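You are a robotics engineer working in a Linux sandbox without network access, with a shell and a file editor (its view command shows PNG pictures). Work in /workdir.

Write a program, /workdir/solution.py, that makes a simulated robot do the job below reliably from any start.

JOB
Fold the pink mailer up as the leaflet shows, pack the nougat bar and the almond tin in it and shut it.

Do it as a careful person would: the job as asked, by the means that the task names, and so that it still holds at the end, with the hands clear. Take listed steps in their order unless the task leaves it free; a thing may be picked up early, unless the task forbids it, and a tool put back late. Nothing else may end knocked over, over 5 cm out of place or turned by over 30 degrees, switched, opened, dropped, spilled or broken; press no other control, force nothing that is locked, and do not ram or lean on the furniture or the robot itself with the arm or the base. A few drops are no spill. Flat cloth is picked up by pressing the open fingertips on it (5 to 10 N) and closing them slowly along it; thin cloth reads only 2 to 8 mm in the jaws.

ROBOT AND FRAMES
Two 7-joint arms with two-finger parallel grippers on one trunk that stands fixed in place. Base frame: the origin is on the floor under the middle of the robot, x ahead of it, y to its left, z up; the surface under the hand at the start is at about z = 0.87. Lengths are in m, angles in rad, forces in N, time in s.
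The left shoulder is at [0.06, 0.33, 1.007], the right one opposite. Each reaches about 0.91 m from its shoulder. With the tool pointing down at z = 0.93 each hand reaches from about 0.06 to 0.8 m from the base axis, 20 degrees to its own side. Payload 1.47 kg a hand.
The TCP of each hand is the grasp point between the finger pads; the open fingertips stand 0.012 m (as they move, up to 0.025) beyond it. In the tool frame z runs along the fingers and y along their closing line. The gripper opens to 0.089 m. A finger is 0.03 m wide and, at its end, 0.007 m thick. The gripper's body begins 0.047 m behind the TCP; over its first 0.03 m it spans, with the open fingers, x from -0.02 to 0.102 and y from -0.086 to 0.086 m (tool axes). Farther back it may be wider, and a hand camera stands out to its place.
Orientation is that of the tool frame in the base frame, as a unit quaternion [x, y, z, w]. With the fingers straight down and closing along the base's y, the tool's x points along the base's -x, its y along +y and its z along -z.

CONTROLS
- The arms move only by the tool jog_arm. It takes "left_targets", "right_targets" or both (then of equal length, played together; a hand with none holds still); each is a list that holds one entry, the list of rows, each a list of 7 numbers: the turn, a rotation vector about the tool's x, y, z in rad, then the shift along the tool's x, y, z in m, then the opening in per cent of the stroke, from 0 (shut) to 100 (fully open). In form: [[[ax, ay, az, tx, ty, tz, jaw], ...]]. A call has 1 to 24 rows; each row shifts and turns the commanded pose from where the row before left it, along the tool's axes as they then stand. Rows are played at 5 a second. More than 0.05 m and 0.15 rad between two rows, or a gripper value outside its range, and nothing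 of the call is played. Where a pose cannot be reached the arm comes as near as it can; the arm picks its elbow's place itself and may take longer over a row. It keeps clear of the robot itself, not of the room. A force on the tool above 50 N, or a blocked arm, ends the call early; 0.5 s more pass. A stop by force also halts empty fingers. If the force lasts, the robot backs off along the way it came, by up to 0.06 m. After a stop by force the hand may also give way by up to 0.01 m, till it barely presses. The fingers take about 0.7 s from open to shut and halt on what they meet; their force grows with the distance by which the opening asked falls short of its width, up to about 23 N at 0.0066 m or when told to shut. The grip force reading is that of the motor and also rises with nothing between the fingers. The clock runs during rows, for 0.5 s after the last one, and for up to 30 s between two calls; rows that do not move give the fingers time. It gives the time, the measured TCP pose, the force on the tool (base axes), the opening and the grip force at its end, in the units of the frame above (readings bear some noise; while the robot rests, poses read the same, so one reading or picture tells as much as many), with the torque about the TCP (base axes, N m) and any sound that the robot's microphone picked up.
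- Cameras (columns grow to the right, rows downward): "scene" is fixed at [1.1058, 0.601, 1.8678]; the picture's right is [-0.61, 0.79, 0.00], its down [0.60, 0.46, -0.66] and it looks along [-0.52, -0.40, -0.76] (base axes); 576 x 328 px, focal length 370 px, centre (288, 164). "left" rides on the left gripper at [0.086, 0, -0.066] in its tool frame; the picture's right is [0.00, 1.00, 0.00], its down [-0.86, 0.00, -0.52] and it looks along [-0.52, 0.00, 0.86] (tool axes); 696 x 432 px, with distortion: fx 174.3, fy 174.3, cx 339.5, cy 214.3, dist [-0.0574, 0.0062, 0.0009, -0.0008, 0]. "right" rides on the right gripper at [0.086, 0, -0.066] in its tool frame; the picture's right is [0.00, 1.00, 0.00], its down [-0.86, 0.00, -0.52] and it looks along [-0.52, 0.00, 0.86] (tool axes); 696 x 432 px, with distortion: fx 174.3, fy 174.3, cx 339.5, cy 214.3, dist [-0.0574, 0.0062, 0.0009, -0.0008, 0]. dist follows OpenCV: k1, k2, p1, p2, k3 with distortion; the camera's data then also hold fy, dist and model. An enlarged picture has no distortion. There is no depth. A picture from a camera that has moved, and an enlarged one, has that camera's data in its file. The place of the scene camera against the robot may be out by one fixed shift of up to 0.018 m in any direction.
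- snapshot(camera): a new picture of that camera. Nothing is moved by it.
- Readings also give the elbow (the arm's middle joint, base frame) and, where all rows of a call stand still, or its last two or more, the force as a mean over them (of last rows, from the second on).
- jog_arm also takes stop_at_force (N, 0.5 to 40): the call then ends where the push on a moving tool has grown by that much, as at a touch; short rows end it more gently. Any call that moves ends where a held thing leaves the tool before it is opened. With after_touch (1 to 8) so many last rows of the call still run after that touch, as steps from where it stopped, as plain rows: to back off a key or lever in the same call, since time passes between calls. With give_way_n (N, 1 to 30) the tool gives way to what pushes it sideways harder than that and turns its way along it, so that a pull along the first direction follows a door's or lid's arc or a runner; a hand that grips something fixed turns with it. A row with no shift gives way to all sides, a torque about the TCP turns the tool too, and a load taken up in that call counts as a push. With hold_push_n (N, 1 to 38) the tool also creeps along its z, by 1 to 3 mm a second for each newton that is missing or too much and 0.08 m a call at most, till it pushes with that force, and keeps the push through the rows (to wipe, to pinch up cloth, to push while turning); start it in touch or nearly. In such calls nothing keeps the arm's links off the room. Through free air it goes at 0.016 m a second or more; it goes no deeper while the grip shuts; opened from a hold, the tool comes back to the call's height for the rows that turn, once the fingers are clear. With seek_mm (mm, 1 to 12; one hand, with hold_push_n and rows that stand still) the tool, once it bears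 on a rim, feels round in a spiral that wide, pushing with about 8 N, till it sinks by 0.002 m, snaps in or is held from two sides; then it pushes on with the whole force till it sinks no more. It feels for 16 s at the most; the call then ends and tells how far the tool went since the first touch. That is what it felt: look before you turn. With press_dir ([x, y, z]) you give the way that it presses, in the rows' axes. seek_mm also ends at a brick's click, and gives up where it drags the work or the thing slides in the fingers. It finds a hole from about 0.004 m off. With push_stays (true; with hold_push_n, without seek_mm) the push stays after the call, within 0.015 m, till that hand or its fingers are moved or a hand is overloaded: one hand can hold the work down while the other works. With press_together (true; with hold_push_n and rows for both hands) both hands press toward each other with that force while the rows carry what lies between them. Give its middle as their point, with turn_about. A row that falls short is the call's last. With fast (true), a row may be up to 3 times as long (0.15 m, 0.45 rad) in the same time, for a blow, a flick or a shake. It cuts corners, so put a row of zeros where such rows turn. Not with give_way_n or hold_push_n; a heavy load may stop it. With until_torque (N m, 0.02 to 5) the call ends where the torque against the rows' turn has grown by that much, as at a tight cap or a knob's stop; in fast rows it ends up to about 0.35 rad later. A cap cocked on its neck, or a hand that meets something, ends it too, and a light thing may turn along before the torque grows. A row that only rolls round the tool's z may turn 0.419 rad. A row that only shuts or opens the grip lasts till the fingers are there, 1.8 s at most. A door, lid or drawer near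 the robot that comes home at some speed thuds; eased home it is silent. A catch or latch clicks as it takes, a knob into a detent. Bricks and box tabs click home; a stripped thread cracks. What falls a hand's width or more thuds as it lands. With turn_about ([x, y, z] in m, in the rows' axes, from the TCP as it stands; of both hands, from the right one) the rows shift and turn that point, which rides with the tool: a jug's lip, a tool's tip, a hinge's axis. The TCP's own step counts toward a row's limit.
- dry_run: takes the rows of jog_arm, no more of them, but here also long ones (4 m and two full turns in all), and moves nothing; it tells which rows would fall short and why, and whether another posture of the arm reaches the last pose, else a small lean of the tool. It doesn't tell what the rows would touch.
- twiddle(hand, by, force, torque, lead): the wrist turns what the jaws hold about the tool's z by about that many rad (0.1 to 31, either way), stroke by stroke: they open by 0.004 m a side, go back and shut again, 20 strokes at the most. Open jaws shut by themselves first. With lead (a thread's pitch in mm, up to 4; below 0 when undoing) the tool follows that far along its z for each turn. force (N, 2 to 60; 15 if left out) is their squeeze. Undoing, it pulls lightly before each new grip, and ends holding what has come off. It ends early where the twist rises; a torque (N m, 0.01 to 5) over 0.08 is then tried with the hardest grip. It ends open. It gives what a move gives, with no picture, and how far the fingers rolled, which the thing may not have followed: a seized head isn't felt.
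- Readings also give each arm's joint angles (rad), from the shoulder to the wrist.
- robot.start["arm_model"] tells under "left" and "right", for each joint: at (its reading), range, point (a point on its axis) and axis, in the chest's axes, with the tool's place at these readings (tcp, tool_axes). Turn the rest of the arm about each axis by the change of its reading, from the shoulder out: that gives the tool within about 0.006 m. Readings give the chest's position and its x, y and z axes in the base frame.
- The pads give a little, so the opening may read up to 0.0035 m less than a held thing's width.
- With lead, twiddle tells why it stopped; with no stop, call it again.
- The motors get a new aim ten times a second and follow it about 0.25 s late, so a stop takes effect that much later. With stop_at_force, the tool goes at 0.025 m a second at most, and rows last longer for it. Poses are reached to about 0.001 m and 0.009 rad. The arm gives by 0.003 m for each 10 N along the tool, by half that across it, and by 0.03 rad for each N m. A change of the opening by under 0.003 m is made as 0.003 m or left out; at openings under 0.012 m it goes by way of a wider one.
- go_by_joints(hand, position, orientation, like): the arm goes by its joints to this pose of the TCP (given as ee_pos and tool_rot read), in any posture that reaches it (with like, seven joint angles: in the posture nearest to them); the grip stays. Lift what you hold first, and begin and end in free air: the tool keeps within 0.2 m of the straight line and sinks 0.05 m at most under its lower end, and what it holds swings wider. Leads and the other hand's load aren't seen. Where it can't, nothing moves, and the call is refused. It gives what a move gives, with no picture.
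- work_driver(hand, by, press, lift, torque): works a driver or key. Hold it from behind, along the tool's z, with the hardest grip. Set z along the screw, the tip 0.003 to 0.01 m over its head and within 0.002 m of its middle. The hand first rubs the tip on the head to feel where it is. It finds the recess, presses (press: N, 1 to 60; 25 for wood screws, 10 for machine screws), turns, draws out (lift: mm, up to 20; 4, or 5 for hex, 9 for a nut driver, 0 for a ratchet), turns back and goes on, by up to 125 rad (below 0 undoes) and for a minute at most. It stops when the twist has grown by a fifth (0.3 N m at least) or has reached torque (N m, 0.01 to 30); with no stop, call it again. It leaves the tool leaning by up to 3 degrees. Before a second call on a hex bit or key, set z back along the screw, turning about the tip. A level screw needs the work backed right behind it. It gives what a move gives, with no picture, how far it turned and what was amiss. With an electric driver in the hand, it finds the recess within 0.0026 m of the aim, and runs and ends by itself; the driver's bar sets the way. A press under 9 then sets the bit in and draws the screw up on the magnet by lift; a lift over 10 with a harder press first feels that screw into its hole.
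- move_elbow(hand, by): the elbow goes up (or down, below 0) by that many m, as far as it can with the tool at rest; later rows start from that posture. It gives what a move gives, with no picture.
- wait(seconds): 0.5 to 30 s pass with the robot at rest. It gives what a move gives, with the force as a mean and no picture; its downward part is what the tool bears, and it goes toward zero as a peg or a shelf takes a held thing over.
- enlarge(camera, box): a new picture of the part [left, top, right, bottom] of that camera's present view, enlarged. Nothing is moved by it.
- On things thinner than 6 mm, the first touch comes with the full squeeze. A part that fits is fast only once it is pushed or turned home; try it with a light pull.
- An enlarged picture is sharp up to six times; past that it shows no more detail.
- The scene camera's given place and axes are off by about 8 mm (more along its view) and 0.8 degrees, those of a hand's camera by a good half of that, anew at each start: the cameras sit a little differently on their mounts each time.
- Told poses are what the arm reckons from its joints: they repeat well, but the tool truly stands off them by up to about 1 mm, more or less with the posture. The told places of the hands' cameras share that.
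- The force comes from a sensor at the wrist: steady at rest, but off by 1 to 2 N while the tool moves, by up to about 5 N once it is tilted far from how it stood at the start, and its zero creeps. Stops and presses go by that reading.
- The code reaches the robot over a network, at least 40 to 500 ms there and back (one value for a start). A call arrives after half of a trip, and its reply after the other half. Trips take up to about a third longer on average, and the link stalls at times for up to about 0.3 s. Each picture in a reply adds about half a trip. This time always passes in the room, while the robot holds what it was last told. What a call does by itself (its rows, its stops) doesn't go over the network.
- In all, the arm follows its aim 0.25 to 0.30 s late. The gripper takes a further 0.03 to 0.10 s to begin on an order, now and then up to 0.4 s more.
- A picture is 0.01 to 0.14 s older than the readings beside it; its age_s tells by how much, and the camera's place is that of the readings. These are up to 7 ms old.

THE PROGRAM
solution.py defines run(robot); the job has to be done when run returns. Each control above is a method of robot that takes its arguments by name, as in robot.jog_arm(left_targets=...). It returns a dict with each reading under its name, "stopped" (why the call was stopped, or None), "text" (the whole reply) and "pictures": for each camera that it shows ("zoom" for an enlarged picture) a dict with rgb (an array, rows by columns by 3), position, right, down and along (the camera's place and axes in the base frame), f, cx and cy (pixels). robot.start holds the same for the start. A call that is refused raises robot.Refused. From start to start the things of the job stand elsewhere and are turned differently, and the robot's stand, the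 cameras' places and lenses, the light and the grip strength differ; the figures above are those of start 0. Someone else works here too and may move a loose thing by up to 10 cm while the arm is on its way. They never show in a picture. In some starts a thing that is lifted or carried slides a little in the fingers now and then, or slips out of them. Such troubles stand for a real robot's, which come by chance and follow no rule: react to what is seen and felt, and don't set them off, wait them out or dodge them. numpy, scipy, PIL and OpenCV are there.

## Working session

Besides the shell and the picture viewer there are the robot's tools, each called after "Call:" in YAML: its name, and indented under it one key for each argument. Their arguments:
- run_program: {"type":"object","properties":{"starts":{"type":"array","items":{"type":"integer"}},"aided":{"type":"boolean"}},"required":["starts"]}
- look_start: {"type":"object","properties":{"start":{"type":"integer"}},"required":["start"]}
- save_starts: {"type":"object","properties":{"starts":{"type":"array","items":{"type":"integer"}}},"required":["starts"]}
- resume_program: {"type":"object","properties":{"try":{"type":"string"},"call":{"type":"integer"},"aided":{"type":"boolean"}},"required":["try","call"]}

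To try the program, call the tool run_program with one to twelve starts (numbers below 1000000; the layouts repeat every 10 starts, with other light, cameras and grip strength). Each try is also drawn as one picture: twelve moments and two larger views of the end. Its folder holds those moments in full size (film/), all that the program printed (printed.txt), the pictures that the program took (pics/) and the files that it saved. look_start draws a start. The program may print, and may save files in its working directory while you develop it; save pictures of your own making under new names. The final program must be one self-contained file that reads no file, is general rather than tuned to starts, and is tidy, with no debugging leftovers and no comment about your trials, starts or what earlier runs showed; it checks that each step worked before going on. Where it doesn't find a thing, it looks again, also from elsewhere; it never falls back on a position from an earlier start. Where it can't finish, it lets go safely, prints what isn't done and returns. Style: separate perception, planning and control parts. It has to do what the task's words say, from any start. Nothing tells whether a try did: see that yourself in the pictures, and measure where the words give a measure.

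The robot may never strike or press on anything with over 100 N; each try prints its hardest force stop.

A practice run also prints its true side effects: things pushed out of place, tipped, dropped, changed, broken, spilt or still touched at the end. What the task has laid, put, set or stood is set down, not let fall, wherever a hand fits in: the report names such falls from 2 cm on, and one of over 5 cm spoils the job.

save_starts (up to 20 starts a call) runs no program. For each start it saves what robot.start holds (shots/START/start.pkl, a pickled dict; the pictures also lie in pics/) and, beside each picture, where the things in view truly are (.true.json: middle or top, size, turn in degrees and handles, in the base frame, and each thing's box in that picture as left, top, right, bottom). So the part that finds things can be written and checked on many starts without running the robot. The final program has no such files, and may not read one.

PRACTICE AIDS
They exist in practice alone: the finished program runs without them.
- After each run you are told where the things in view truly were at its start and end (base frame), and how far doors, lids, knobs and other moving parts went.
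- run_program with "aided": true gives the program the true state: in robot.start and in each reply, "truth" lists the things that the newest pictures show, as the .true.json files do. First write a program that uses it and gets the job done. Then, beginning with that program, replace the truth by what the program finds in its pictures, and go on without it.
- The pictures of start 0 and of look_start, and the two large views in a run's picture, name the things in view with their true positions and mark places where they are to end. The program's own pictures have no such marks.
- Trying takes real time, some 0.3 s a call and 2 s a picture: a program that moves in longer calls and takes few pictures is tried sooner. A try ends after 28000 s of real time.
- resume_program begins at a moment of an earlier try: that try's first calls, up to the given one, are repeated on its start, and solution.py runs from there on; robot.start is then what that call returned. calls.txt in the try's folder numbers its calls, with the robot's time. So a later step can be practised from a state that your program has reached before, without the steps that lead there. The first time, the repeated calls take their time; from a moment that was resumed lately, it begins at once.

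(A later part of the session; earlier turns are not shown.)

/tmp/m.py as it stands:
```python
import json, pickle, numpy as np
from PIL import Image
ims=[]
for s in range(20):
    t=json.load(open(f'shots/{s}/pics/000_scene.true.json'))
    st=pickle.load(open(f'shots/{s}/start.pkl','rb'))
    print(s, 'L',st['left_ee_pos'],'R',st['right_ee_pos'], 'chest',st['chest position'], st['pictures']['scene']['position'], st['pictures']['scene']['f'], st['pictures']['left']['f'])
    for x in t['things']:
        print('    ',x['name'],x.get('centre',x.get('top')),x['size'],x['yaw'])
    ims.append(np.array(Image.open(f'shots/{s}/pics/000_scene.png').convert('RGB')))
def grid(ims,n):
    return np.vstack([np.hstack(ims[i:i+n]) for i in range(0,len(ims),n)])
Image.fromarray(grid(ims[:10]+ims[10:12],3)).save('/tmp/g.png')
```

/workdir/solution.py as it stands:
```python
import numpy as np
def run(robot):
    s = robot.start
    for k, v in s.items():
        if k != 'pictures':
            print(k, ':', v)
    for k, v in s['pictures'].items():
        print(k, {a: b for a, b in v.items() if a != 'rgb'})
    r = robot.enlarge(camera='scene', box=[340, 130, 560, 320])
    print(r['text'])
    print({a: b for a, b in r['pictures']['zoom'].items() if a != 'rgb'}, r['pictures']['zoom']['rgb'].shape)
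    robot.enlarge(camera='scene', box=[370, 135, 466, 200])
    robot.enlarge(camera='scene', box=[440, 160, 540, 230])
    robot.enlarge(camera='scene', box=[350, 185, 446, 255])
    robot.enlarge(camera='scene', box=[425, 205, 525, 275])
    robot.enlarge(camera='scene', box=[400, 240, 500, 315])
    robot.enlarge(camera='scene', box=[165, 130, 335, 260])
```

```bash
cd /workdir; sed -i "s/x\['size'\],x\['yaw'\]/x.get('size'),x.get('yaw')/" /tmp/m.py; python3 /tmp/m.py; pip list 2>/dev/null; python3 -c "import cv2, scipy; print(cv2.__version__, scipy.__version__)"; python3 -c "import mujoco"; python3 -c "import matplotlib"
```

```text
0 L [0.3222, 0.6332, 1.194] R [0.4727, -0.6398, 1.1666] chest [-0.0, -0.0001, 1.007] [1.1058 0.601  1.8678] 370.4 174.3
     pink mailer [0.603, 0.062, 0.871] [0.176, 0.113, 0.003] 165.0
     nougat bar [0.662, -0.239, 0.879] [0.115, 0.036, 0.019] 75.0
     pink mailer inside [0.602, 0.059, 0.873] [0.132, 0.086] 165.0
     almond tin [0.64, 0.388, 0.88] [0.055, 0.055, 0.02] 77.0
     mailer leaflet [0.446, 0.559, 1.003] [0.42, 0.193, 0.265] 84.0
1 L [0.3249, 0.6306, 1.138] R [0.3812, -0.0905, 1.1853] chest [-0.0002, 0.0, 1.0072] [ 1.0993 -0.3417  1.5861] 366.3 174.3
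     pink mailer [0.524, 0.031, 0.871] [0.176, 0.113, 0.003] 9.0
     nougat bar [0.583, -0.24, 0.879] [0.115, 0.036, 0.019] 17.0
     pink mailer inside [0.524, 0.035, 0.873] [0.132, 0.086] 9.0
     almond tin [0.583, 0.416, 0.88] [0.055, 0.055, 0.02] 118.0
     mailer leaflet [0.418, 0.545, 1.003] [0.42, 0.193, 0.265] 94.0
     pink mailer left front ear [0.43, -0.072, 0.871] None None
     pink mailer left wall top [0.372, 0.006, 0.871] None None
     pink mailer left inner wall [0.338, 0.0, 0.871] None None
     pink mailer left outer wall [0.406, 0.011, 0.871] None None
     pink mailer front wall [0.539, -0.056, 0.871] None None
     pink mailer left back ear [0.402, 0.099, 0.871] None None
     pink mailer back wall [0.51, 0.118, 0.871] None None
     pink mailer right front ear [0.647, -0.037, 0.871] None None
     pink mailer left lid wing [0.397, 0.187, 0.871] None None
     pink mailer right outer wall [0.643, 0.05, 0.871] None None
     pink mailer lid [0.496, 0.203, 0.871] None None
2 L [0.3834, 0.5665, 1.1469] R [0.3192, -0.6354, 1.1511] chest [-0.0, -0.0, 1.007] [1.0209 0.5035 1.916 ] 343.3 174.3
     pink mailer [0.581, -0.102, 0.871] [0.176, 0.113, 0.003] -49.0
     nougat bar [0.625, -0.327, 0.879] [0.115, 0.036, 0.019] -94.0
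     pink mailer inside [0.584, -0.099, 0.873] [0.132, 0.086] -49.0
     almond tin [0.66, 0.272, 0.88] [0.055, 0.055, 0.02] 107.0
     mailer leaflet [0.483, 0.416, 1.003] [0.42, 0.193, 0.265] 91.0
3 L [0.3663, 0.1369, 1.2048] R [0.3335, -0.206, 1.1978] chest [-0.0001, 0.0, 1.0069] [0.9206 0.8104 1.6421] 326.1 174.3
     pink mailer [0.621, -0.038, 0.871] [0.176, 0.113, 0.003] 68.0
     nougat bar [0.64, -0.449, 0.879] [0.115, 0.036, 0.019] 168.0
     pink mailer inside [0.618, -0.037, 0.873] [0.132, 0.086] 68.0
     almond tin [0.658, 0.26, 0.88] [0.055, 0.055, 0.02] 90.0
     pink mailer tuck flap [0.384, 0.06, 0.871] None None
     pink mailer right lid wing [0.498, 0.121, 0.871] None None
     pink mailer lid [0.46, 0.028, 0.871] None None
     pink mailer left lid wing [0.422, -0.064, 0.871] None None
     pink mailer left back ear [0.499, -0.107, 0.871] None None
     pink mailer left inner wall [0.549, -0.213, 0.871] None None
     pink mailer left wall top [0.562, -0.182, 0.871] None None
     pink mailer right back ear [0.583, 0.096, 0.871] None None
     pink mailer back wall [0.54, -0.005, 0.871] None None
     mailer leaflet [0.455, 0.443, 1.003] [0.42, 0.193, 0.265] 87.0
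     pink mailer left outer wall [0.576, -0.149, 0.871] None None
4 L [0.2816, 0.6635, 1.2091] R [0.391, -0.0255, 1.1895] chest [0.0, 0.0001, 1.0069] [ 1.0109 -0.1122  1.833 ] 259.4 174.3
     pink mailer [0.517, 0.129, 0.871] [0.176, 0.113, 0.003] 162.0
     nougat bar [0.671, -0.126, 0.879] [0.115, 0.036, 0.019] 48.0
     pink mailer inside [0.516, 0.125, 0.873] [0.132, 0.086] 162.0
     almond tin [0.689, 0.443, 0.88] [0.055, 0.055, 0.02] 57.0
     mailer leaflet [0.439, 0.618, 1.003] [0.42, 0.193, 0.265] 88.0
     pink mailer right lid wing [0.368, -0.007, 0.871] None None
     pink mailer lid [0.464, -0.037, 0.871] None None
     pink mailer tuck flap [0.439, -0.116, 0.871] None None
     pink mailer right back ear [0.386, 0.08, 0.871] None None
     pink mailer back wall [0.49, 0.045, 0.871] None None
     pink mailer left lid wing [0.56, -0.068, 0.871] None None
     pink mailer right outer wall [0.403, 0.165, 0.871] None None
     pink mailer right wall top [0.369, 0.176, 0.871] None None
     pink mailer left back ear [0.596, 0.013, 0.871] None None
     pink mailer right inner wall [0.337, 0.186, 0.871] None None
     pink mailer left outer wall [0.631, 0.093, 0.871] None None
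5 L [0.3305, 0.6257, 1.136] R [0.3786, -0.1003, 1.1706] chest [-0.0001, -0.0004, 1.0069] [1.1904 0.6037 1.714 ] 422.7 174.3
     pink mailer [0.554, 0.05, 0.871] [0.176, 0.113, 0.003] 154.0
     nougat bar [0.573, -0.273, 0.879] [0.115, 0.036, 0.019] -9.0
     pink mailer inside [0.552, 0.047, 0.873] [0.132, 0.086] 154.0
     almond tin [0.632, 0.357, 0.88] [0.055, 0.055, 0.02] 90.0
     mailer leaflet [0.422, 0.569, 1.003] [0.42, 0.193, 0.265] 81.0
     pink mailer right lid wing [0.387, -0.063, 0.871] None None
     pink mailer lid [0.478, -0.107, 0.871] None None
     pink mailer tuck flap [0.442, -0.181, 0.871] None None
     pink mailer right back ear [0.417, 0.02, 0.871] None None
     pink mailer back wall [0.515, -0.029, 0.871] None None
     pink mailer left lid wing [0.568, -0.151, 0.871] None None
     pink mailer right outer wall [0.446, 0.103, 0.871] None None
     pink mailer right wall top [0.415, 0.118, 0.871] None None
     pink mailer right inner wall [0.384, 0.133, 0.871] None None
     pink mailer left back ear [0.615, -0.076, 0.871] None None
     pink mailer right front ear [0.493, 0.176, 0.871] None None
6 L [0.3578, 0.16, 1.1505] R [0.327, -0.3303, 1.1502] chest [-0.0, 0.0001, 1.0069] [ 1.2196 -0.525   2.0067] 450.6 174.3
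     pink mailer [0.578, -0.003, 0.871] [0.176, 0.113, 0.003] 42.0
     nougat bar [0.605, -0.338, 0.879] [0.115, 0.036, 0.019] 13.0
     pink mailer inside [0.575, -0.001, 0.873] [0.132, 0.086] 42.0
     almond tin [0.597, 0.3, 0.88] [0.055, 0.055, 0.02] 79.0
     pink mailer tuck flap [0.404, 0.187, 0.871] None None
     pink mailer left lid wing [0.386, 0.058, 0.871] None None
     pink mailer lid [0.46, 0.125, 0.871] None None
     pink mailer right lid wing [0.534, 0.193, 0.871] None None
     pink mailer back wall [0.518, 0.062, 0.871] None None
     pink mailer left back ear [0.438, -0.014, 0.871] None None
     pink mailer left inner wall [0.438, -0.131, 0.871] None None
     pink mailer right back ear [0.601, 0.135, 0.871] None None
     pink mailer left wall top [0.463, -0.108, 0.871] None None
     mailer leaflet [0.436, 0.475, 1.003] [0.42, 0.193, 0.265] 88.0
     pink mailer left outer wall [0.489, -0.084, 0.871] None None
     pink mailer left front ear [0.555, -0.142, 0.871] None None
7 L [0.4206, 0.6994, 1.113] R [0.4537, -0.6639, 1.0833] chest [0.0001, -0.0, 1.0068] [1.1916 0.7847 1.6429] 433.0 174.3
     pink mailer [0.576, 0.013, 0.871] [0.176, 0.113, 0.003] -4.0
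     nougat bar [0.618, -0.272, 0.879] [0.115, 0.036, 0.019] -21.0
     pink mailer inside [0.576, 0.017, 0.873] [0.132, 0.086] -4.0
     almond tin [0.587, 0.368, 0.88] [0.055, 0.055, 0.02] 84.0
     mailer leaflet [0.412, 0.534, 1.003] [0.42, 0.193, 0.265] 92.0
8 L [0.3704, 0.1265, 1.208] R [0.3374, -0.6192, 1.1796] chest [0.0001, 0.0001, 1.0069] [1.0525 0.6107 1.9273] 298.9 174.3
     pink mailer [0.637, -0.024, 0.871] [0.176, 0.113, 0.003] 55.0
     nougat bar [0.709, -0.371, 0.879] [0.115, 0.036, 0.019] -71.0
     pink mailer inside [0.634, -0.022, 0.873] [0.132, 0.086] 55.0
     almond tin [0.688, 0.252, 0.88] [0.055, 0.055, 0.02] 126.0
     pink mailer tuck flap [0.425, 0.123, 0.871] None None
     pink mailer lid [0.493, 0.076, 0.871] None None
     pink mailer left lid wing [0.436, -0.007, 0.871] None None
     pink mailer right lid wing [0.55, 0.158, 0.871] None None
     pink mailer back wall [0.564, 0.026, 0.871] None None
     pink mailer left back ear [0.503, -0.065, 0.871] None None
     pink mailer right back ear [0.628, 0.116, 0.871] None None
9 L [0.3064, 0.6454, 1.1703] R [0.3928, -0.5539, 1.1285] chest [0.0, 0.0, 1.007] [1.065  1.0692 2.0249] 416.5 174.3
     pink mailer [0.571, 0.084, 0.871] [0.176, 0.113, 0.003] 49.0
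     nougat bar [0.597, -0.204, 0.879] [0.115, 0.036, 0.019] 16.0
     pink mailer inside [0.568, 0.087, 0.873] [0.132, 0.086] 49.0
     almond tin [0.635, 0.418, 0.88] [0.055, 0.055, 0.02] 90.0
     mailer leaflet [0.43, 0.594, 1.003] [0.42, 0.193, 0.265] 93.0
10 L [0.3413, 0.1924, 1.208] R [0.377, -0.1045, 1.2041] chest [0.0001, 0.0, 1.0068] [1.0892 0.5477 1.8271] 395.7 174.3
     pink mailer [0.603, 0.062, 0.871] [0.176, 0.113, 0.003] 165.0
     nougat bar [0.662, -0.239, 0.879] [0.115, 0.036, 0.019] 75.0
     pink mailer inside [0.602, 0.059, 0.873] [0.132, 0.086] 165.0
     almond tin [0.64, 0.388, 0.88] [0.055, 0.055, 0.02] 77.0
     pink mailer right lid wing [0.462, -0.082, 0.871] None None
     pink mailer right inner wall [0.42, 0.11, 0.871] None None
     pink mailer right back ear [0.475, 0.006, 0.871] None None
     pink mailer right wall top [0.453, 0.101, 0.871] None None
     pink mailer tuck flap [0.539, -0.186, 0.871] None None
     pink mailer lid [0.56, -0.106, 0.871] None None
     pink mailer right outer wall [0.487, 0.093, 0.871] None None
     pink mailer right front ear [0.519, 0.174, 0.871] None None
     pink mailer back wall [0.581, -0.023, 0.871] None None
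     pink mailer left lid wing [0.657, -0.132, 0.871] None None
     pink mailer front wall [0.625, 0.147, 0.871] None None
11 L [0.325, 0.22, 1.2076] R [0.3806, -0.0923, 1.1257] chest [-0.0, -0.0, 1.007] [0.9738 0.7881 1.6676] 363.2 174.3
     pink mailer [0.524, 0.031, 0.871] [0.176, 0.113, 0.003] 9.0
     nougat bar [0.583, -0.24, 0.879] [0.115, 0.036, 0.019] 17.0
     pink mailer inside [0.524, 0.035, 0.873] [0.132, 0.086] 9.0
     almond tin [0.583, 0.416, 0.88] [0.055, 0.055, 0.02] 118.0
     pink mailer left front ear [0.43, -0.072, 0.871] None None
     pink mailer left wall top [0.372, 0.006, 0.871] None None
     pink mailer left inner wall [0.338, 0.0, 0.871] None None
     pink mailer left outer wall [0.406, 0.011, 0.871] None None
     pink mailer front wall [0.539, -0.056, 0.871] None None
     pink mailer left back ear [0.402, 0.099, 0.871] None None
     pink mailer left lid wing [0.397, 0.187, 0.871] None None
     pink mailer back wall [0.51, 0.118, 0.871] None None
     pink mailer right front ear [0.647, -0.037, 0.871] None None
     pink mailer tuck flap [0.483, 0.285, 0.871] None None
     pink mailer lid [0.496, 0.203, 0.871] None None
     pink mailer right outer wall [0.643, 0.05, 0.871] None None
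12 L [0.3689, 0.1312, 1.2087] R [0.3191, -0.6356, 1.1209] chest [-0.0, 0.0, 1.0071] [1.1361 0.7008 2.1752] 409.5 174.3
     pink mailer [0.581, -0.102, 0.871] [0.176, 0.113, 0.003] -49.0
     nougat bar [0.625, -0.327, 0.879] [0.115, 0.036, 0.019] -94.0
     pink mailer inside [0.584, -0.099, 0.873] [0.132, 0.086] -49.0
     almond tin [0.66, 0.272, 0.88] [0.055, 0.055, 0.02] 107.0
     pink mailer left inner wall [0.458, 0.042, 0.871] None None
     pink mailer left wall top [0.48, 0.016, 0.871] None None
     pink mailer left outer wall [0.503, -0.011, 0.871] None None
     pink mailer left front ear [0.444, -0.075, 0.871] None None
     mailer leaflet [0.483, 0.416, 1.003] [0.42, 0.193, 0.265] 91.0
     pink mailer left back ear [0.575, 0.038, 0.871] None None
     pink mailer left lid wing [0.648, 0.088, 0.871] None None
13 L [0.368, 0.132, 1.1977] R [0.3527, -0.1694, 1.1572] chest [-0.0, 0.0001, 1.007] [ 1.0657 -0.7134  1.5283] 363.7 174.3
     pink mailer [0.621, -0.038, 0.871] [0.176, 0.113, 0.003] 68.0
     nougat bar [0.64, -0.449, 0.879] [0.115, 0.036, 0.019] 168.0
     pink mailer inside [0.618, -0.037, 0.873] [0.132, 0.086] 68.0
     almond tin [0.658, 0.26, 0.88] [0.055, 0.055, 0.02] 90.0
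     pink mailer left lid wing [0.422, -0.064, 0.871] None None
     pink mailer left back ear [0.499, -0.107, 0.871] None None
     pink mailer tuck flap [0.384, 0.06, 0.871] None None
     pink mailer left inner wall [0.549, -0.213, 0.871] None None
     pink mailer right lid wing [0.498, 0.121, 0.871] None None
     pink mailer lid [0.46, 0.028, 0.871] None None
     pink mailer left wall top [0.562, -0.182, 0.871] None None
     pink mailer left outer wall [0.576, -0.149, 0.871] None None
     pink mailer back wall [0.54, -0.005, 0.871] None None
     pink mailer right back ear [0.583, 0.096, 0.871] None None
     mailer leaflet [0.455, 0.443, 1.003] [0.42, 0.193, 0.265] 87.0
     pink mailer left front ear [0.66, -0.173, 0.871] None None
14 L [0.2811, 0.6641, 1.1966] R [0.4091, -0.5266, 1.1433] chest [0.0001, -0.0, 1.0072] [1.2358 1.1771 1.8209] 450.6 174.3
     pink mailer [0.517, 0.129, 0.871] [0.176, 0.113, 0.003] 162.0
     nougat bar [0.671, -0.126, 0.879] [0.115, 0.036, 0.019] 48.0
     pink mailer inside [0.516, 0.125, 0.873] [0.132, 0.086] 162.0
     almond tin [0.689, 0.443, 0.88] [0.055, 0.055, 0.02] 57.0
     mailer leaflet [0.439, 0.618, 1.003] [0.42, 0.193, 0.265] 88.0
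15 L [0.3303, 0.6257, 1.1215] R [0.4649, -0.6505, 1.1445] chest [0.0001, -0.0001, 1.007] [ 0.9795 -0.5854  1.9056] 395.9 174.3
     pink mailer [0.554, 0.05, 0.871] [0.176, 0.113, 0.003] 154.0
     nougat bar [0.573, -0.273, 0.879] [0.115, 0.036, 0.019] -9.0
     pink mailer inside [0.552, 0.047, 0.873] [0.132, 0.086] 154.0
     almond tin [0.632, 0.357, 0.88] [0.055, 0.055, 0.02] 90.0
     mailer leaflet [0.422, 0.569, 1.003] [0.42, 0.193, 0.265] 81.0
16 L [0.3732, 0.1179, 1.2038] R [0.4337, -0.329, 1.096] chest [0.0, -0.0001, 1.0071] [ 1.0858 -0.4639  1.6359] 393.0 174.3
     pink mailer [0.578, -0.003, 0.871] [0.176, 0.113, 0.003] 42.0
     nougat bar [0.605, -0.338, 0.879] [0.115, 0.036, 0.019] 13.0
     pink mailer inside [0.575, -0.001, 0.873] [0.132, 0.086] 42.0
     almond tin [0.597, 0.3, 0.88] [0.055, 0.055, 0.02] 79.0
     pink mailer left inner wall [0.438, -0.131, 0.871] None None
     pink mailer left front ear [0.555, -0.142, 0.871] None None
     pink mailer left wall top [0.463, -0.108, 0.871] None None
     pink mailer left outer wall [0.489, -0.084, 0.871] None None
     pink mailer left lid wing [0.386, 0.058, 0.871] None None
     pink mailer tuck flap [0.404, 0.187, 0.871] None None
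     pink mailer lid [0.46, 0.125, 0.871] None None
     pink mailer left back ear [0.438, -0.014, 0.871] None None
     pink mailer back wall [0.518, 0.062, 0.871] None None
     pink mailer right lid wing [0.534, 0.193, 0.871] None None
     pink mailer front wall [0.637, -0.068, 0.871] None None
     pink mailer right back ear [0.601, 0.135, 0.871] None None
17 L [0.3397, 0.6162, 1.1591] R [0.3675, -0.1354, 1.1843] chest [-0.0001, -0.0001, 1.0071] [ 1.1672 -0.4028  1.5342] 377.0 174.3
     pink mailer [0.576, 0.013, 0.871] [0.176, 0.113, 0.003] -4.0
     nougat bar [0.618, -0.272, 0.879] [0.115, 0.036, 0.019] -21.0
     pink mailer inside [0.576, 0.017, 0.873] [0.132, 0.086] -4.0
     almond tin [0.587, 0.368, 0.88] [0.055, 0.055, 0.02] 84.0
     mailer leaflet [0.412, 0.534, 1.003] [0.42, 0.193, 0.265] 92.0
     pink mailer left front ear [0.46, -0.066, 0.871] None None
     pink mailer left inner wall [0.387, 0.026, 0.871] None None
     pink mailer left wall top [0.422, 0.024, 0.871] None None
     pink mailer left outer wall [0.456, 0.021, 0.871] None None
     pink mailer front wall [0.57, -0.075, 0.871] None None
     pink mailer left back ear [0.472, 0.107, 0.871] None None
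     pink mailer right front ear [0.68, -0.081, 0.871] None None
     pink mailer back wall [0.582, 0.101, 0.871] None None
18 L [0.367, 0.1357, 1.2003] R [0.3368, -0.6194, 1.1699] chest [0.0001, 0.0, 1.0072] [ 1.2451 -0.6261  1.7743] 430.4 174.3
     pink mailer [0.637, -0.024, 0.871] [0.176, 0.113, 0.003] 55.0
     nougat bar [0.709, -0.371, 0.879] [0.115, 0.036, 0.019] -71.0
     pink mailer inside [0.634, -0.022, 0.873] [0.132, 0.086] 55.0
     almond tin [0.688, 0.252, 0.88] [0.055, 0.055, 0.02] 126.0
     pink mailer tuck flap [0.425, 0.123, 0.871] None None
     pink mailer lid [0.493, 0.076, 0.871] None None
     pink mailer left lid wing [0.436, -0.007, 0.871] None None
     pink mailer right lid wing [0.55, 0.158, 0.871] None None
     pink mailer back wall [0.564, 0.026, 0.871] None None
     pink mailer left back ear [0.503, -0.065, 0.871] None None
     pink mailer right back ear [0.628, 0.116, 0.871] None None
19 L [0.3846, 0.2582, 1.1368] R [0.3924, -0.5533, 1.1721] chest [-0.0001, -0.0, 1.0071] [ 1.5175 -1.0669  2.1758] 450.6 174.3
     pink mailer [0.571, 0.084, 0.871] [0.176, 0.113, 0.003] 49.0
     nougat bar [0.597, -0.204, 0.879] [0.115, 0.036, 0.019] 16.0
     pink mailer inside [0.568, 0.087, 0.873] [0.132, 0.086] 49.0
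     almond tin [0.635, 0.418, 0.88] [0.055, 0.055, 0.02] 90.0
     pink mailer tuck flap [0.378, 0.254, 0.871] None None
     pink mailer lid [0.44, 0.199, 0.871] None None
     pink mailer right lid wing [0.506, 0.275, 0.871] None None
     pink mailer left lid wing [0.374, 0.124, 0.871] None None
     pink mailer back wall [0.505, 0.143, 0.871] None None
     pink mailer right back ear [0.579, 0.224, 0.871] None None
     pink mailer left back ear [0.434, 0.059, 0.871] None None
     pink mailer right outer wall [0.651, 0.175, 0.871] None None
     mailer leaflet [0.43, 0.594, 1.003] [0.42, 0.193, 0.265] 93.0
     pink mailer left outer wall [0.492, -0.006, 0.871] None None
     pink mailer right wall top [0.674, 0.201, 0.871] None None
     pink mailer left wall top [0.469, -0.032, 0.871] None None
4.12.0 1.16.1Traceback (most recent call last):
  File "<string>", line 1, in <module>
    import matplotlib
ModuleNotFoundError: No module named 'matplotlib'
```

View /tmp/g.png

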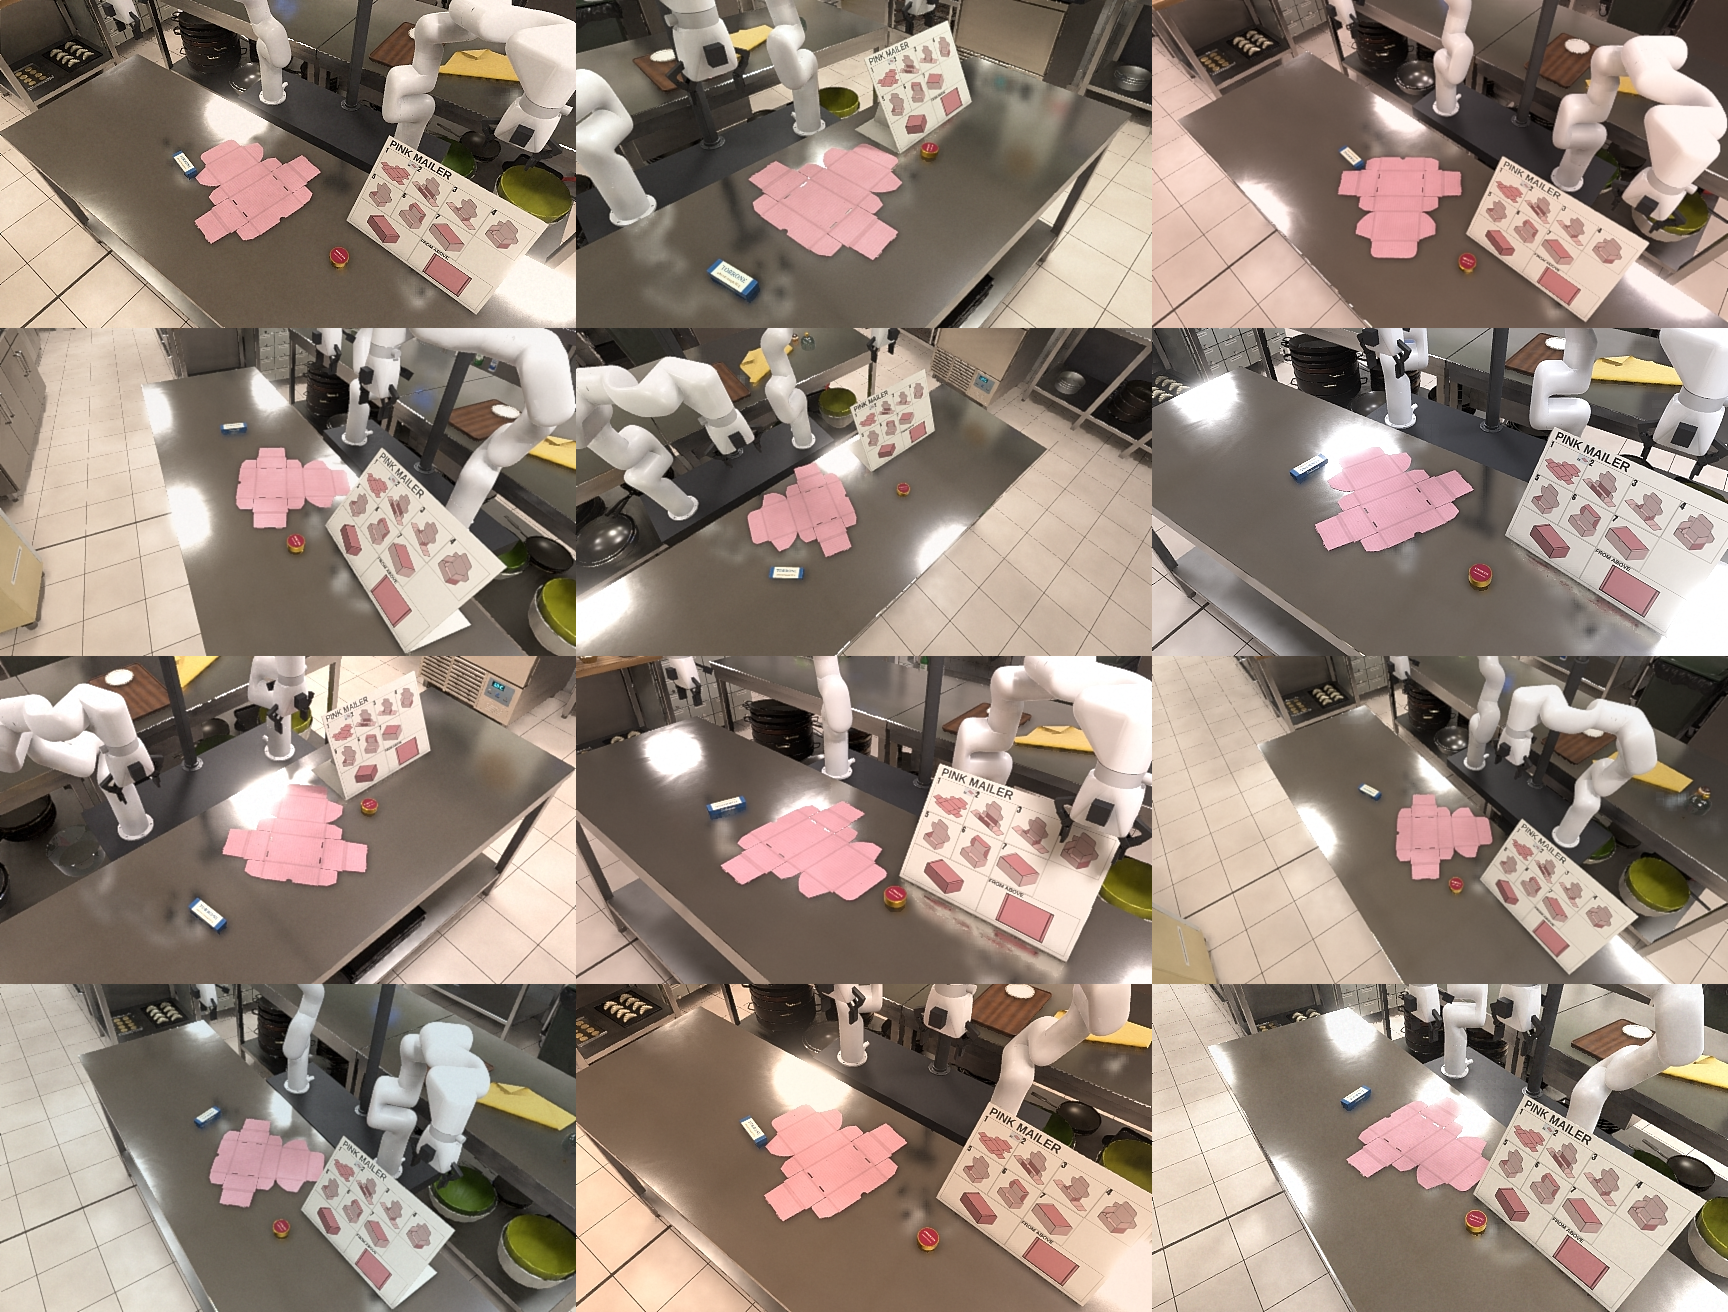

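```bash
cd /workdir; python3 -c "
import importlib.metadata as m
for d in sorted(m.distributions(), key=lambda d:d.metadata['Name'].lower()): print(d.metadata['Name'], d.version)
"; python3 -c "import mujoco; print(mujoco.__version__)"; which gcc g++ cc
```

```text
absl-py 2.2.2
etils 1.12.0
fsspec 2024.12.0
glfw 2.10.0
importlib_resources 6.4.4
mujoco 3.10.0
numpy 2.3.5
opencv-python-headless 4.12.0.88
pillow 12.3.0
PyOpenGL 3.1.10
scipy 1.16.1
typing_extensions 4.15.0
zipp 3.21.0
3.10.0which: no gcc in (/usr/local/sbin:/usr/local/bin:/usr/sbin:/usr/bin:/sbin:/bin)
which: no g++ in (/usr/local/sbin:/usr/local/bin:/usr/sbin:/usr/bin:/sbin:/bin)
which: no cc in (/usr/local/sbin:/usr/local/bin:/usr/sbin:/usr/bin:/sbin:/bin)
```

```bash
mkdir -p /workdir/dev; cd /workdir/dev; cat > base.py <<'EOF'
import time
import numpy as np
import cv2
from scipy.spatial.transform import Rotation as Rot
np.set_printoptions(precision=4, suppress=True, linewidth=160)

def Rz(a): return Rot.from_rotvec([0, 0, a]).as_matrix()
def unit(v):
    v = np.asarray(v, float); return v / np.linalg.norm(v)
def frame(z, x):
    z = unit(z); x = np.asarray(x, float); x = unit(x - z * (x @ z))
    return np.column_stack([x, np.cross(z, x), z])
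DOWN = frame([0, 0, -1], [-1, 0, 0])

class Bot:
    def __init__(s, robot):
        s.r = robot; s.last = robot.start
        s.jaw = {h: float(np.clip(robot.start[h + '_opening'] / 0.0889 * 100, 0, 100)) for h in ('left', 'right')}
    def pose(s, h):
        return np.array(s.last[h + '_ee_pos'], float), Rot.from_quat(s.last[h + '_tool_rot']).as_matrix()
    def note(s, r):
        if 'left_ee_pos' in r: s.last = r
        return r
    def rows(s, h, pts, step=0.03, astep=0.12):
        p, R = s.pose(h); j = s.jaw[h]; out = []
        for q, Q, k in pts:
            q = p if q is None else np.asarray(q, float); Q = R if Q is None else Q; k = j if k is None else k
            w = Rot.from_matrix(R.T @ Q).as_rotvec()
            n = int(max(1, np.ceil(np.linalg.norm(q - p) / step), np.ceil(np.linalg.norm(w) / astep)))
            d = (q - p) / n
            for i in range(n):
                out.append([*(w / n), *(R.T @ d), j + (k - j) * (i + 1) / n])
                R = R @ Rot.from_rotvec(w / n).as_matrix()
            p, j = q, k
        return [[float(v) for v in r] for r in out]
    def go(s, h, pts, step=0.03, astep=0.12, **kw):
        rows = s.rows(h, pts, step, astep)
        for i in range(0, len(rows), 24):
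            r = s.note(s.r.jog_arm(**{h + '_targets': [rows[i:i + 24]]}, **kw))
            s.jaw[h] = rows[i:i + 24][-1][6]
            if r['stopped']:
                print('STOP', r['stopped']); break
        return r
    def show(s, h, tag=''):
        r = s.last
        print(tag, 't', r['time_s'], h, 'p', np.array(r[h + '_ee_pos']), 'F', np.array(r[h + '_ft_force']), 'M', np.array(r[h + '_moment']), 'op', r[h + '_opening'], r[h + '_finger_force'], 'q', np.array(r[h + '_joint angles']))
EOF
cat > e1.py <<'EOF'
def run(robot):
    b = Bot(robot)
    t0 = time.time()
    R = frame([-0.52, 0, -0.857], [-1, 0, 0])
    r = b.go('right', [([0.55, -0.1, 1.17], DOWN, 100)])
    print(r['text']); print(r.keys()); print(list(r.get('pictures', {})), time.time() - t0)
    r = b.go('right', [([0.62, 0.0, 1.10], R, 100)])
    b.show('right')
    r = robot.snapshot(camera='right'); print(r['text'], r.keys(), time.time() - t0)
    r = robot.enlarge(camera='right', box=[170, 20, 520, 300]); print(r['text'], time.time() - t0)
    r = b.go('right', [([0.70, 0.0, 1.10], R, 100)])
    r = robot.enlarge(camera='right', box=[170, 20, 520, 300]); print(r['text'], time.time() - t0)
    r = robot.dry_run(right_targets=[[[0,0,0,0,0,0.1,100],[0,0,0,0.5,0,0.0,100]]]); print(r)
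    r = robot.wait(seconds=0.5); print(r['text'], r.keys())
    for box in ([380,150,428,200],[415,165,465,212],[445,185,495,235],[480,200,535,255],[362,180,412,225],[398,195,445,240],[428,215,480,260]):
        robot.enlarge(camera='scene', box=box)
EOF
cat > mk.sh <<'EOF'
#!/bin/bash
cd /workdir/dev; cat "$@" > ../solution.py; python3 -m py_compile ../solution.py
EOF
chmod +x mk.sh; ./mk.sh base.py e1.py
```

```text
(no output)
```

Call:
run_program:
  starts: [0]
  aided: true

```text
start 0: the program ran to its end; ended at 11 s after 15 calls; force stops 0; side effects: none; picture: runs/003_start0/film.png
truly, at the start (base frame, m): pink mailer middle [0.603, 0.062, 0.871], turned 165.0 degrees; nougat bar middle [0.662, -0.239, 0.879], turned 75.0 degrees; pink mailer inside top [0.602, 0.059, 0.873], turned 165.0 degrees; almond tin middle [0.64, 0.388, 0.88], turned 77.0 degrees; mailer leaflet middle [0.446, 0.559, 1.003], turned 84.0 degrees
truly, at the end (base frame, m): pink mailer middle [0.603, 0.062, 0.871], turned 165.0 degrees; nougat bar middle [0.662, -0.239, 0.879], turned 75.0 degrees; pink mailer inside top [0.602, 0.059, 0.873], turned 165.0 degrees; almond tin middle [0.64, 0.388, 0.88], turned 77.0 degrees; mailer leaflet middle [0.446, 0.559, 1.003], turned 84.0 degrees; pink mailer lid middle [0.56, -0.106, 0.871], turned to 0.0 degrees (shut 90.0, open 0.0); pink mailer back wall middle [0.581, -0.023, 0.871], turned to -0.0 degrees (shut 90.0, open 0.0); pink mailer tuck flap middle [0.539, -0.186, 0.871], turned to 0.0 degrees (shut 90.0, open 0.0); pink mailer right lid wing middle [0.462, -0.082, 0.871], turned to 0.0 degrees (shut 90.0, open 0.0); pink mailer left lid wing middle [0.657, -0.132, 0.871], turned to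 0.0 degrees (shut 90.0, open 0.0); pink mailer right back ear middle [0.475, 0.006, 0.871], turned to -0.0 degrees (shut 90.0, open 0.0); pink mailer left back ear middle [0.688, -0.049, 0.871], turned to 0.0 degrees (shut 90.0, open 0.0); pink mailer right outer wall middle [0.487, 0.093, 0.871], turned to 0.0 degrees (shut 90.0, open 0.0); pink mailer left outer wall middle [0.72, 0.032, 0.871], turned to 0.0 degrees (shut 90.0, open 0.0); pink mailer right wall top middle [0.453, 0.101, 0.871], turned to -0.0 degrees (shut 90.0, open 0.0); pink mailer left wall top middle [0.753, 0.024, 0.871], turned to -0.0 degrees (shut 90.0, open 0.0)
truly, parts that move: pink mailer lid turns from 90 (shut) to 0 (open) degrees: 0 at the start, 0 to 0 on the way, 0 at the end; pink mailer back wall turns from 90 (shut) to 0 (open) degrees: -0 at the start, -0 to -0 on the way, -0 at the end; pink mailer tuck flap turns from 90 (shut) to 0 (open) degrees: 0 at the start, 0 to 0 on the way, 0 at the end; pink mailer right lid wing turns from 90 (shut) to 0 (open) degrees: 0 at the start, 0 to 0 on the way, 0 at the end; pink mailer left lid wing turns from 90 (shut) to 0 (open) degrees: 0 at the start, 0 to 0 on the way, 0 at the end; pink mailer right back ear turns from 90 (shut) to 0 (open) degrees: -0 at the start, -0 to -0 on the way, -0 at the end; pink mailer left back ear turns from 90 (shut) to 0 (open) degrees: 0 at the start, 0 to 0 on the way, 0 at the end; pink mailer right outer wall turns from 90 (shut) to 0 (open) degrees: 0 at the start, 0 to 0 on the way, 0 at the end
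 'pivot': [0.635, -0.124, 0.871], 'now': 0.0, 'shut_open': [90.0, 0.0]}, {'name': 'pink mailer right back ear', 'centre': [0.475, 0.006, 0.871], 'handles': [[0.457, 0.015, 0.871]], 'moves': 'turns', 'axis': [0.25, 0.97, 0.0], 'pivot': [0.499, -0.002, 0.871], 'now': -0.0, 'shut_open': [90.0, 0.0]}, {'name': 'pink mailer left back ear', 'centre': [0.688, -0.049, 0.871], 'handles': [[0.708, -0.05, 0.871]], 'moves': 'turns', 'axis': [-0.25, -0.97, 0.0], 'pivot': [0.663, -0.045, 0.871], 'now': 0.0, 'shut_open': [90.0, 0.0]}, {'name': 'pink mailer right outer wall', 'centre': [0.487, 0.093, 0.871], 'moves': 'turns', 'axis': [0.25, 0.97, 0.0], 'pivot': [0.518, 0.085, 0.871], 'now': 0.0, 'shut_open': [90.0, 0.0]}, {'name': 'pink mailer left outer wall', 'centre': [0.72, 0.032, 0.871], 'moves': 'turns', 'axis': [-0.25, -0.97, 0.0], 'pivot': [0.689, 0.04, 0.871], 'now': 0.0, 'shut_open': [90.0, 0.0]}, {'name': 'pink mailer right wall top', 'centre': [0.453, 0.101, 0.871], 'moves': 'turns', 'axis': [0.25, 0.97, 0.0], 'pivot': [0.457, 0.1, 0.871], 'now': -0.0, 'shut_open': [90.0, 0.0]}, {'name': 'pink mailer left wall top', 'centre': [0.753, 0.024, 0.871], 'moves': 'turns', 'axis': [-0.25, -0.97, 0.0], 'pivot': [0.75, 0.024, 0.871], 'now': -0.0, 'shut_open': [90.0, 0.0]}], 'pictures': {}}
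time_s: 10.1
left_ee_pos: [0.3222, 0.6331, 1.194]
left_tool_rot: [0.0, 1.0, 0.0, 0.0]
left_ft_force: [-0.2, -0.1, 0.1]
left_mean force: [0.01, -0.13, 0.03]
left_moment: [0.01, -0.03, -0.01]
left_opening: 0.0889
left_finger_force: 0.0
left_joint angles: [-0.749, -0.175, -0.093, 1.567, -0.016, 1.747, 2.3]
left_elbow: [0.0571, 0.3341, 1.305]
right_ee_pos: [0.5514, -0.0975, 1.1684]
right_tool_rot: [-0.003, 1.0, -0.002, -0.006]
right_ft_force: [-0.3, 0.0, 0.1]
right_mean force: [-0.15, -0.1, 0.06]
right_moment: [0.0, -0.05, 0.0]
right_opening: 0.0889
right_finger_force: 0.1
right_joint angles: [0.965, 1.084, -2.222, 0.859, 1.559, 2.374, 3.067]
right_elbow: [0.2329, -0.1528, 1.1721]
chest position: [-0.0, -0.0001, 1.007]
chest axes: [[1.0, 0.0, 0.0], [0.0, 1.0, 0.0], [0.0, 0.0, 1.0]] dict_keys(['stopped', 'text', 'time_s', 'left_ee_pos', 'left_tool_rot', 'left_ft_force', 'left_mean force', 'left_moment', 'left_opening', 'left_finger_force', 'left_joint angles', 'left_elbow', 'right_ee_pos', 'right_tool_rot', 'right_ft_force', 'right_mean force', 'right_moment', 'right_opening', 'right_finger_force', 'right_joint angles', 'right_elbow', 'chest position', 'chest axes', 'truth', 'pictures'])
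```

```bash
cd /workdir; cut -c1-700 runs/003_start0/printed.txt | head -80; ls runs/003_start0/pics; cat runs/003_start0/calls.txt
```

```text
time_s: 5.8
left_ee_pos: [0.322, 0.6331, 1.194]
left_tool_rot: [-0.001, 1.0, 0.0, 0.0]
left_ft_force: [-0.2, -0.4, 0.2]
left_moment: [0.05, -0.03, 0.0]
left_opening: 0.0889
left_finger_force: 0.1
left_joint angles: [-0.749, -0.175, -0.093, 1.569, -0.016, 1.747, 2.3]
left_elbow: [0.0571, 0.3341, 1.305]
right_ee_pos: [0.5511, -0.1003, 1.1698]
right_tool_rot: [0.002, 1.0, -0.004, 0.001]
right_ft_force: [-0.8, -0.4, 0.1]
right_moment: [0.06, -0.12, 0.0]
right_opening: 0.0889
right_finger_force: 0.1
right_joint angles: [1.03, 1.031, -2.101, 0.89, 1.393, 2.29, 3.063]
right_elbow: [0.221, -0.1501, 1.1799]
right joints allow a turn about the tool's z of: [0.0, -6.283]
chest position: [-0.0001, -0.0002, 1.007]
chest axes: [[1.0, 0.0001, 0.0001], [-0.0001, 1.0, 0.0001], [-0.0001, -0.0001, 1.0]]
dict_keys(['stopped', 'text', 'time_s', 'left_ee_pos', 'left_tool_rot', 'left_ft_force', 'left_moment', 'left_opening', 'left_finger_force', 'left_joint angles', 'left_elbow', 'right_ee_pos', 'right_tool_rot', 'right_ft_force', 'right_moment', 'right_opening', 'right_finger_force', 'right_joint angles', 'right_elbow', "right joints allow a turn about the tool's z of", 'chest position', 'chest axes', 'truth', 'pictures'])
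[] 3.9968643188476562
 t 7.4 right p [ 0.5514 -0.099   1.1697] F [ 0.1 -0.1 -0.1] M [0.02 0.01 0.  ] op 0.0889 0.1 q [ 0.972  1.087 -2.231  0.878  1.559  2.37   3.065]
taken dict_keys(['stopped', 'text', 'taken', 'truth', 'pictures']) 6.168285131454468
1.38 times; it has an f, cx and cy of its own 6.765227794647217
1.38 times; it has an f, cx and cy of its own 8.045130729675293
{'stopped': None, 'text': "right hand would fall short: row 2 (row 2: the arm would meet the robot's body; short by 0.12 m and 0.0 rad; another posture of the arm reaches the last pose)", 'right hand would fall short': "row 2 (row 2: the arm would meet the robot's body; short by 0.12 m and 0.0 rad; another posture of the arm reaches the last pose)", 'truth': [{'name': 'pink mailer', 'centre': [0.603, 0.062, 0.871], 'size': [0.176, 0.113, 0.003], 'yaw': 165.0, 'tilt': 0, 'foot_top_z': [0.87, 0.873]}, {'name': 'nougat bar', 'centre': [0.662, -0.239, 0.879], 'size': [0.115, 0.036, 0.019], 'yaw': 75.0, 'tilt': 0, 'foot_top_z': [0.87, 0.889]}, {'name': 'pink mailer inside', 'top': [0.602, 0.059, 
time_s: 10.1
left_ee_pos: [0.3222, 0.6331, 1.194]
left_tool_rot: [0.0, 1.0, 0.0, 0.0]
left_ft_force: [-0.2, -0.1, 0.1]
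left_mean force: [0.01, -0.13, 0.03]
left_moment: [0.01, -0.03, -0.01]
left_opening: 0.0889
left_finger_force: 0.0
left_joint angles: [-0.749, -0.175, -0.093, 1.567, -0.016, 1.747, 2.3]
left_elbow: [0.0571, 0.3341, 1.305]
right_ee_pos: [0.5514, -0.0975, 1.1684]
right_tool_rot: [-0.003, 1.0, -0.002, -0.006]
right_ft_force: [-0.3, 0.0, 0.1]
right_mean force: [-0.15, -0.1, 0.06]
right_moment: [0.0, -0.05, 0.0]
right_opening: 0.0889
right_finger_force: 0.1
right_joint angles: [0.965, 1.084, -2.222, 0.859, 1.559, 2.374, 3.067]
right_elbow: [0.2329, -0.1528, 1.1721]
chest position: [-0.0, -0.0001, 1.007]
chest axes: [[1.0, 0.0, 0.0], [0.0, 1.0, 0.0], [0.0, 0.0, 1.0]] dict_keys(['stopped', 'text', 'time_s', 'left_ee_pos', 'left_tool_rot', 'left_ft_force', 'left_mean force', 'left_moment', 'left_opening', 'left_finger_force', 'left_joint angles', 'left_elbow', 'right_ee_pos', 'right_tool_rot', 'right_ft_force', 'right_mean force', 'right_moment', 'right_opening', 'right_finger_force', 'right_joint angles', 'right_elbow', 'chest position', 'chest axes', 'truth', 'pictures'])
000_left.json
000_left.png
000_right.json
000_right.png
000_scene.json
000_scene.png
004_right.json
004_right.png
005_zoom.json
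005_zoom.png
007_zoom.json
007_zoom.png
010_zoom.json
010_zoom.png
011_zoom.json
011_zoom.png
012_zoom.json
012_zoom.png
013_zoom.json
013_zoom.png
015_zoom.json
015_zoom.png
016_zoom.json
016_zoom.png
017_zoom.json
017_zoom.png
1 5.8 s jog_arm
2 7.4 s jog_arm
3 7.5 s snapshot
4 7.8 s enlarge
5 8.7 s jog_arm
6 8.8 s enlarge
7 9.0 s dry_run
8 10.1 s wait
9 10.2 s enlarge
10 10.4 s enlarge
11 10.6 s enlarge
12 10.8 s enlarge
13 11.0 s enlarge
14 11.2 s enlarge
15 11.4 s enlarge
```

View /workdir/runs/003_start0/film.png

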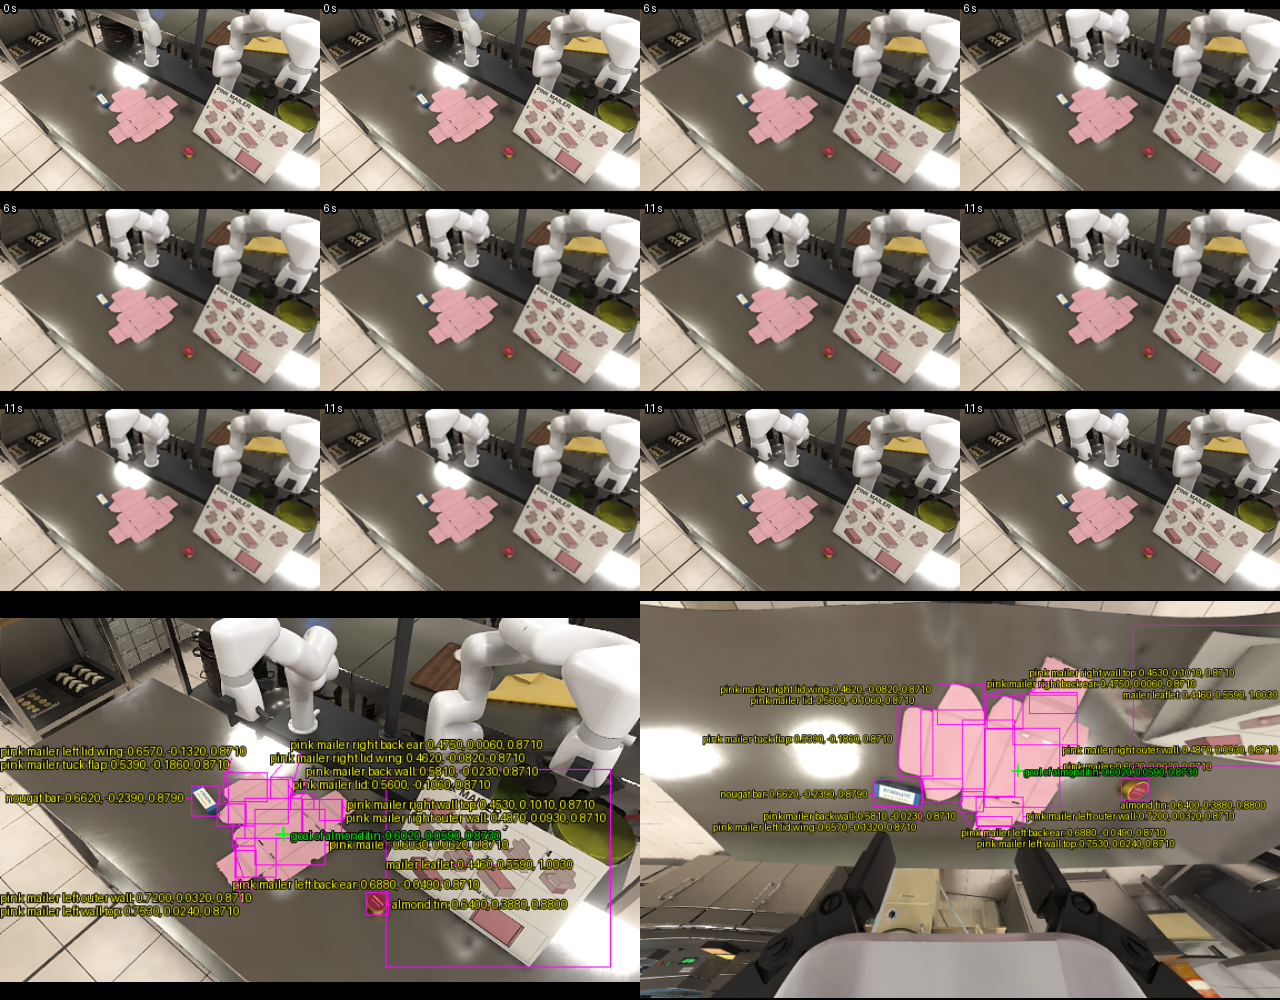

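```bash
cd /workdir; python3 -c "
from PIL import Image; import numpy as np
fs=['010','011','012','013','015','016']
ims=[np.array(Image.open(f'runs/003_start0/pics/{f}_zoom.png').convert('RGB')) for f in fs]
Image.fromarray(np.vstack([np.hstack(ims[i:i+3]) for i in (0,3)])).save('/tmp/g.png')
"
```

```text
(no output)
```

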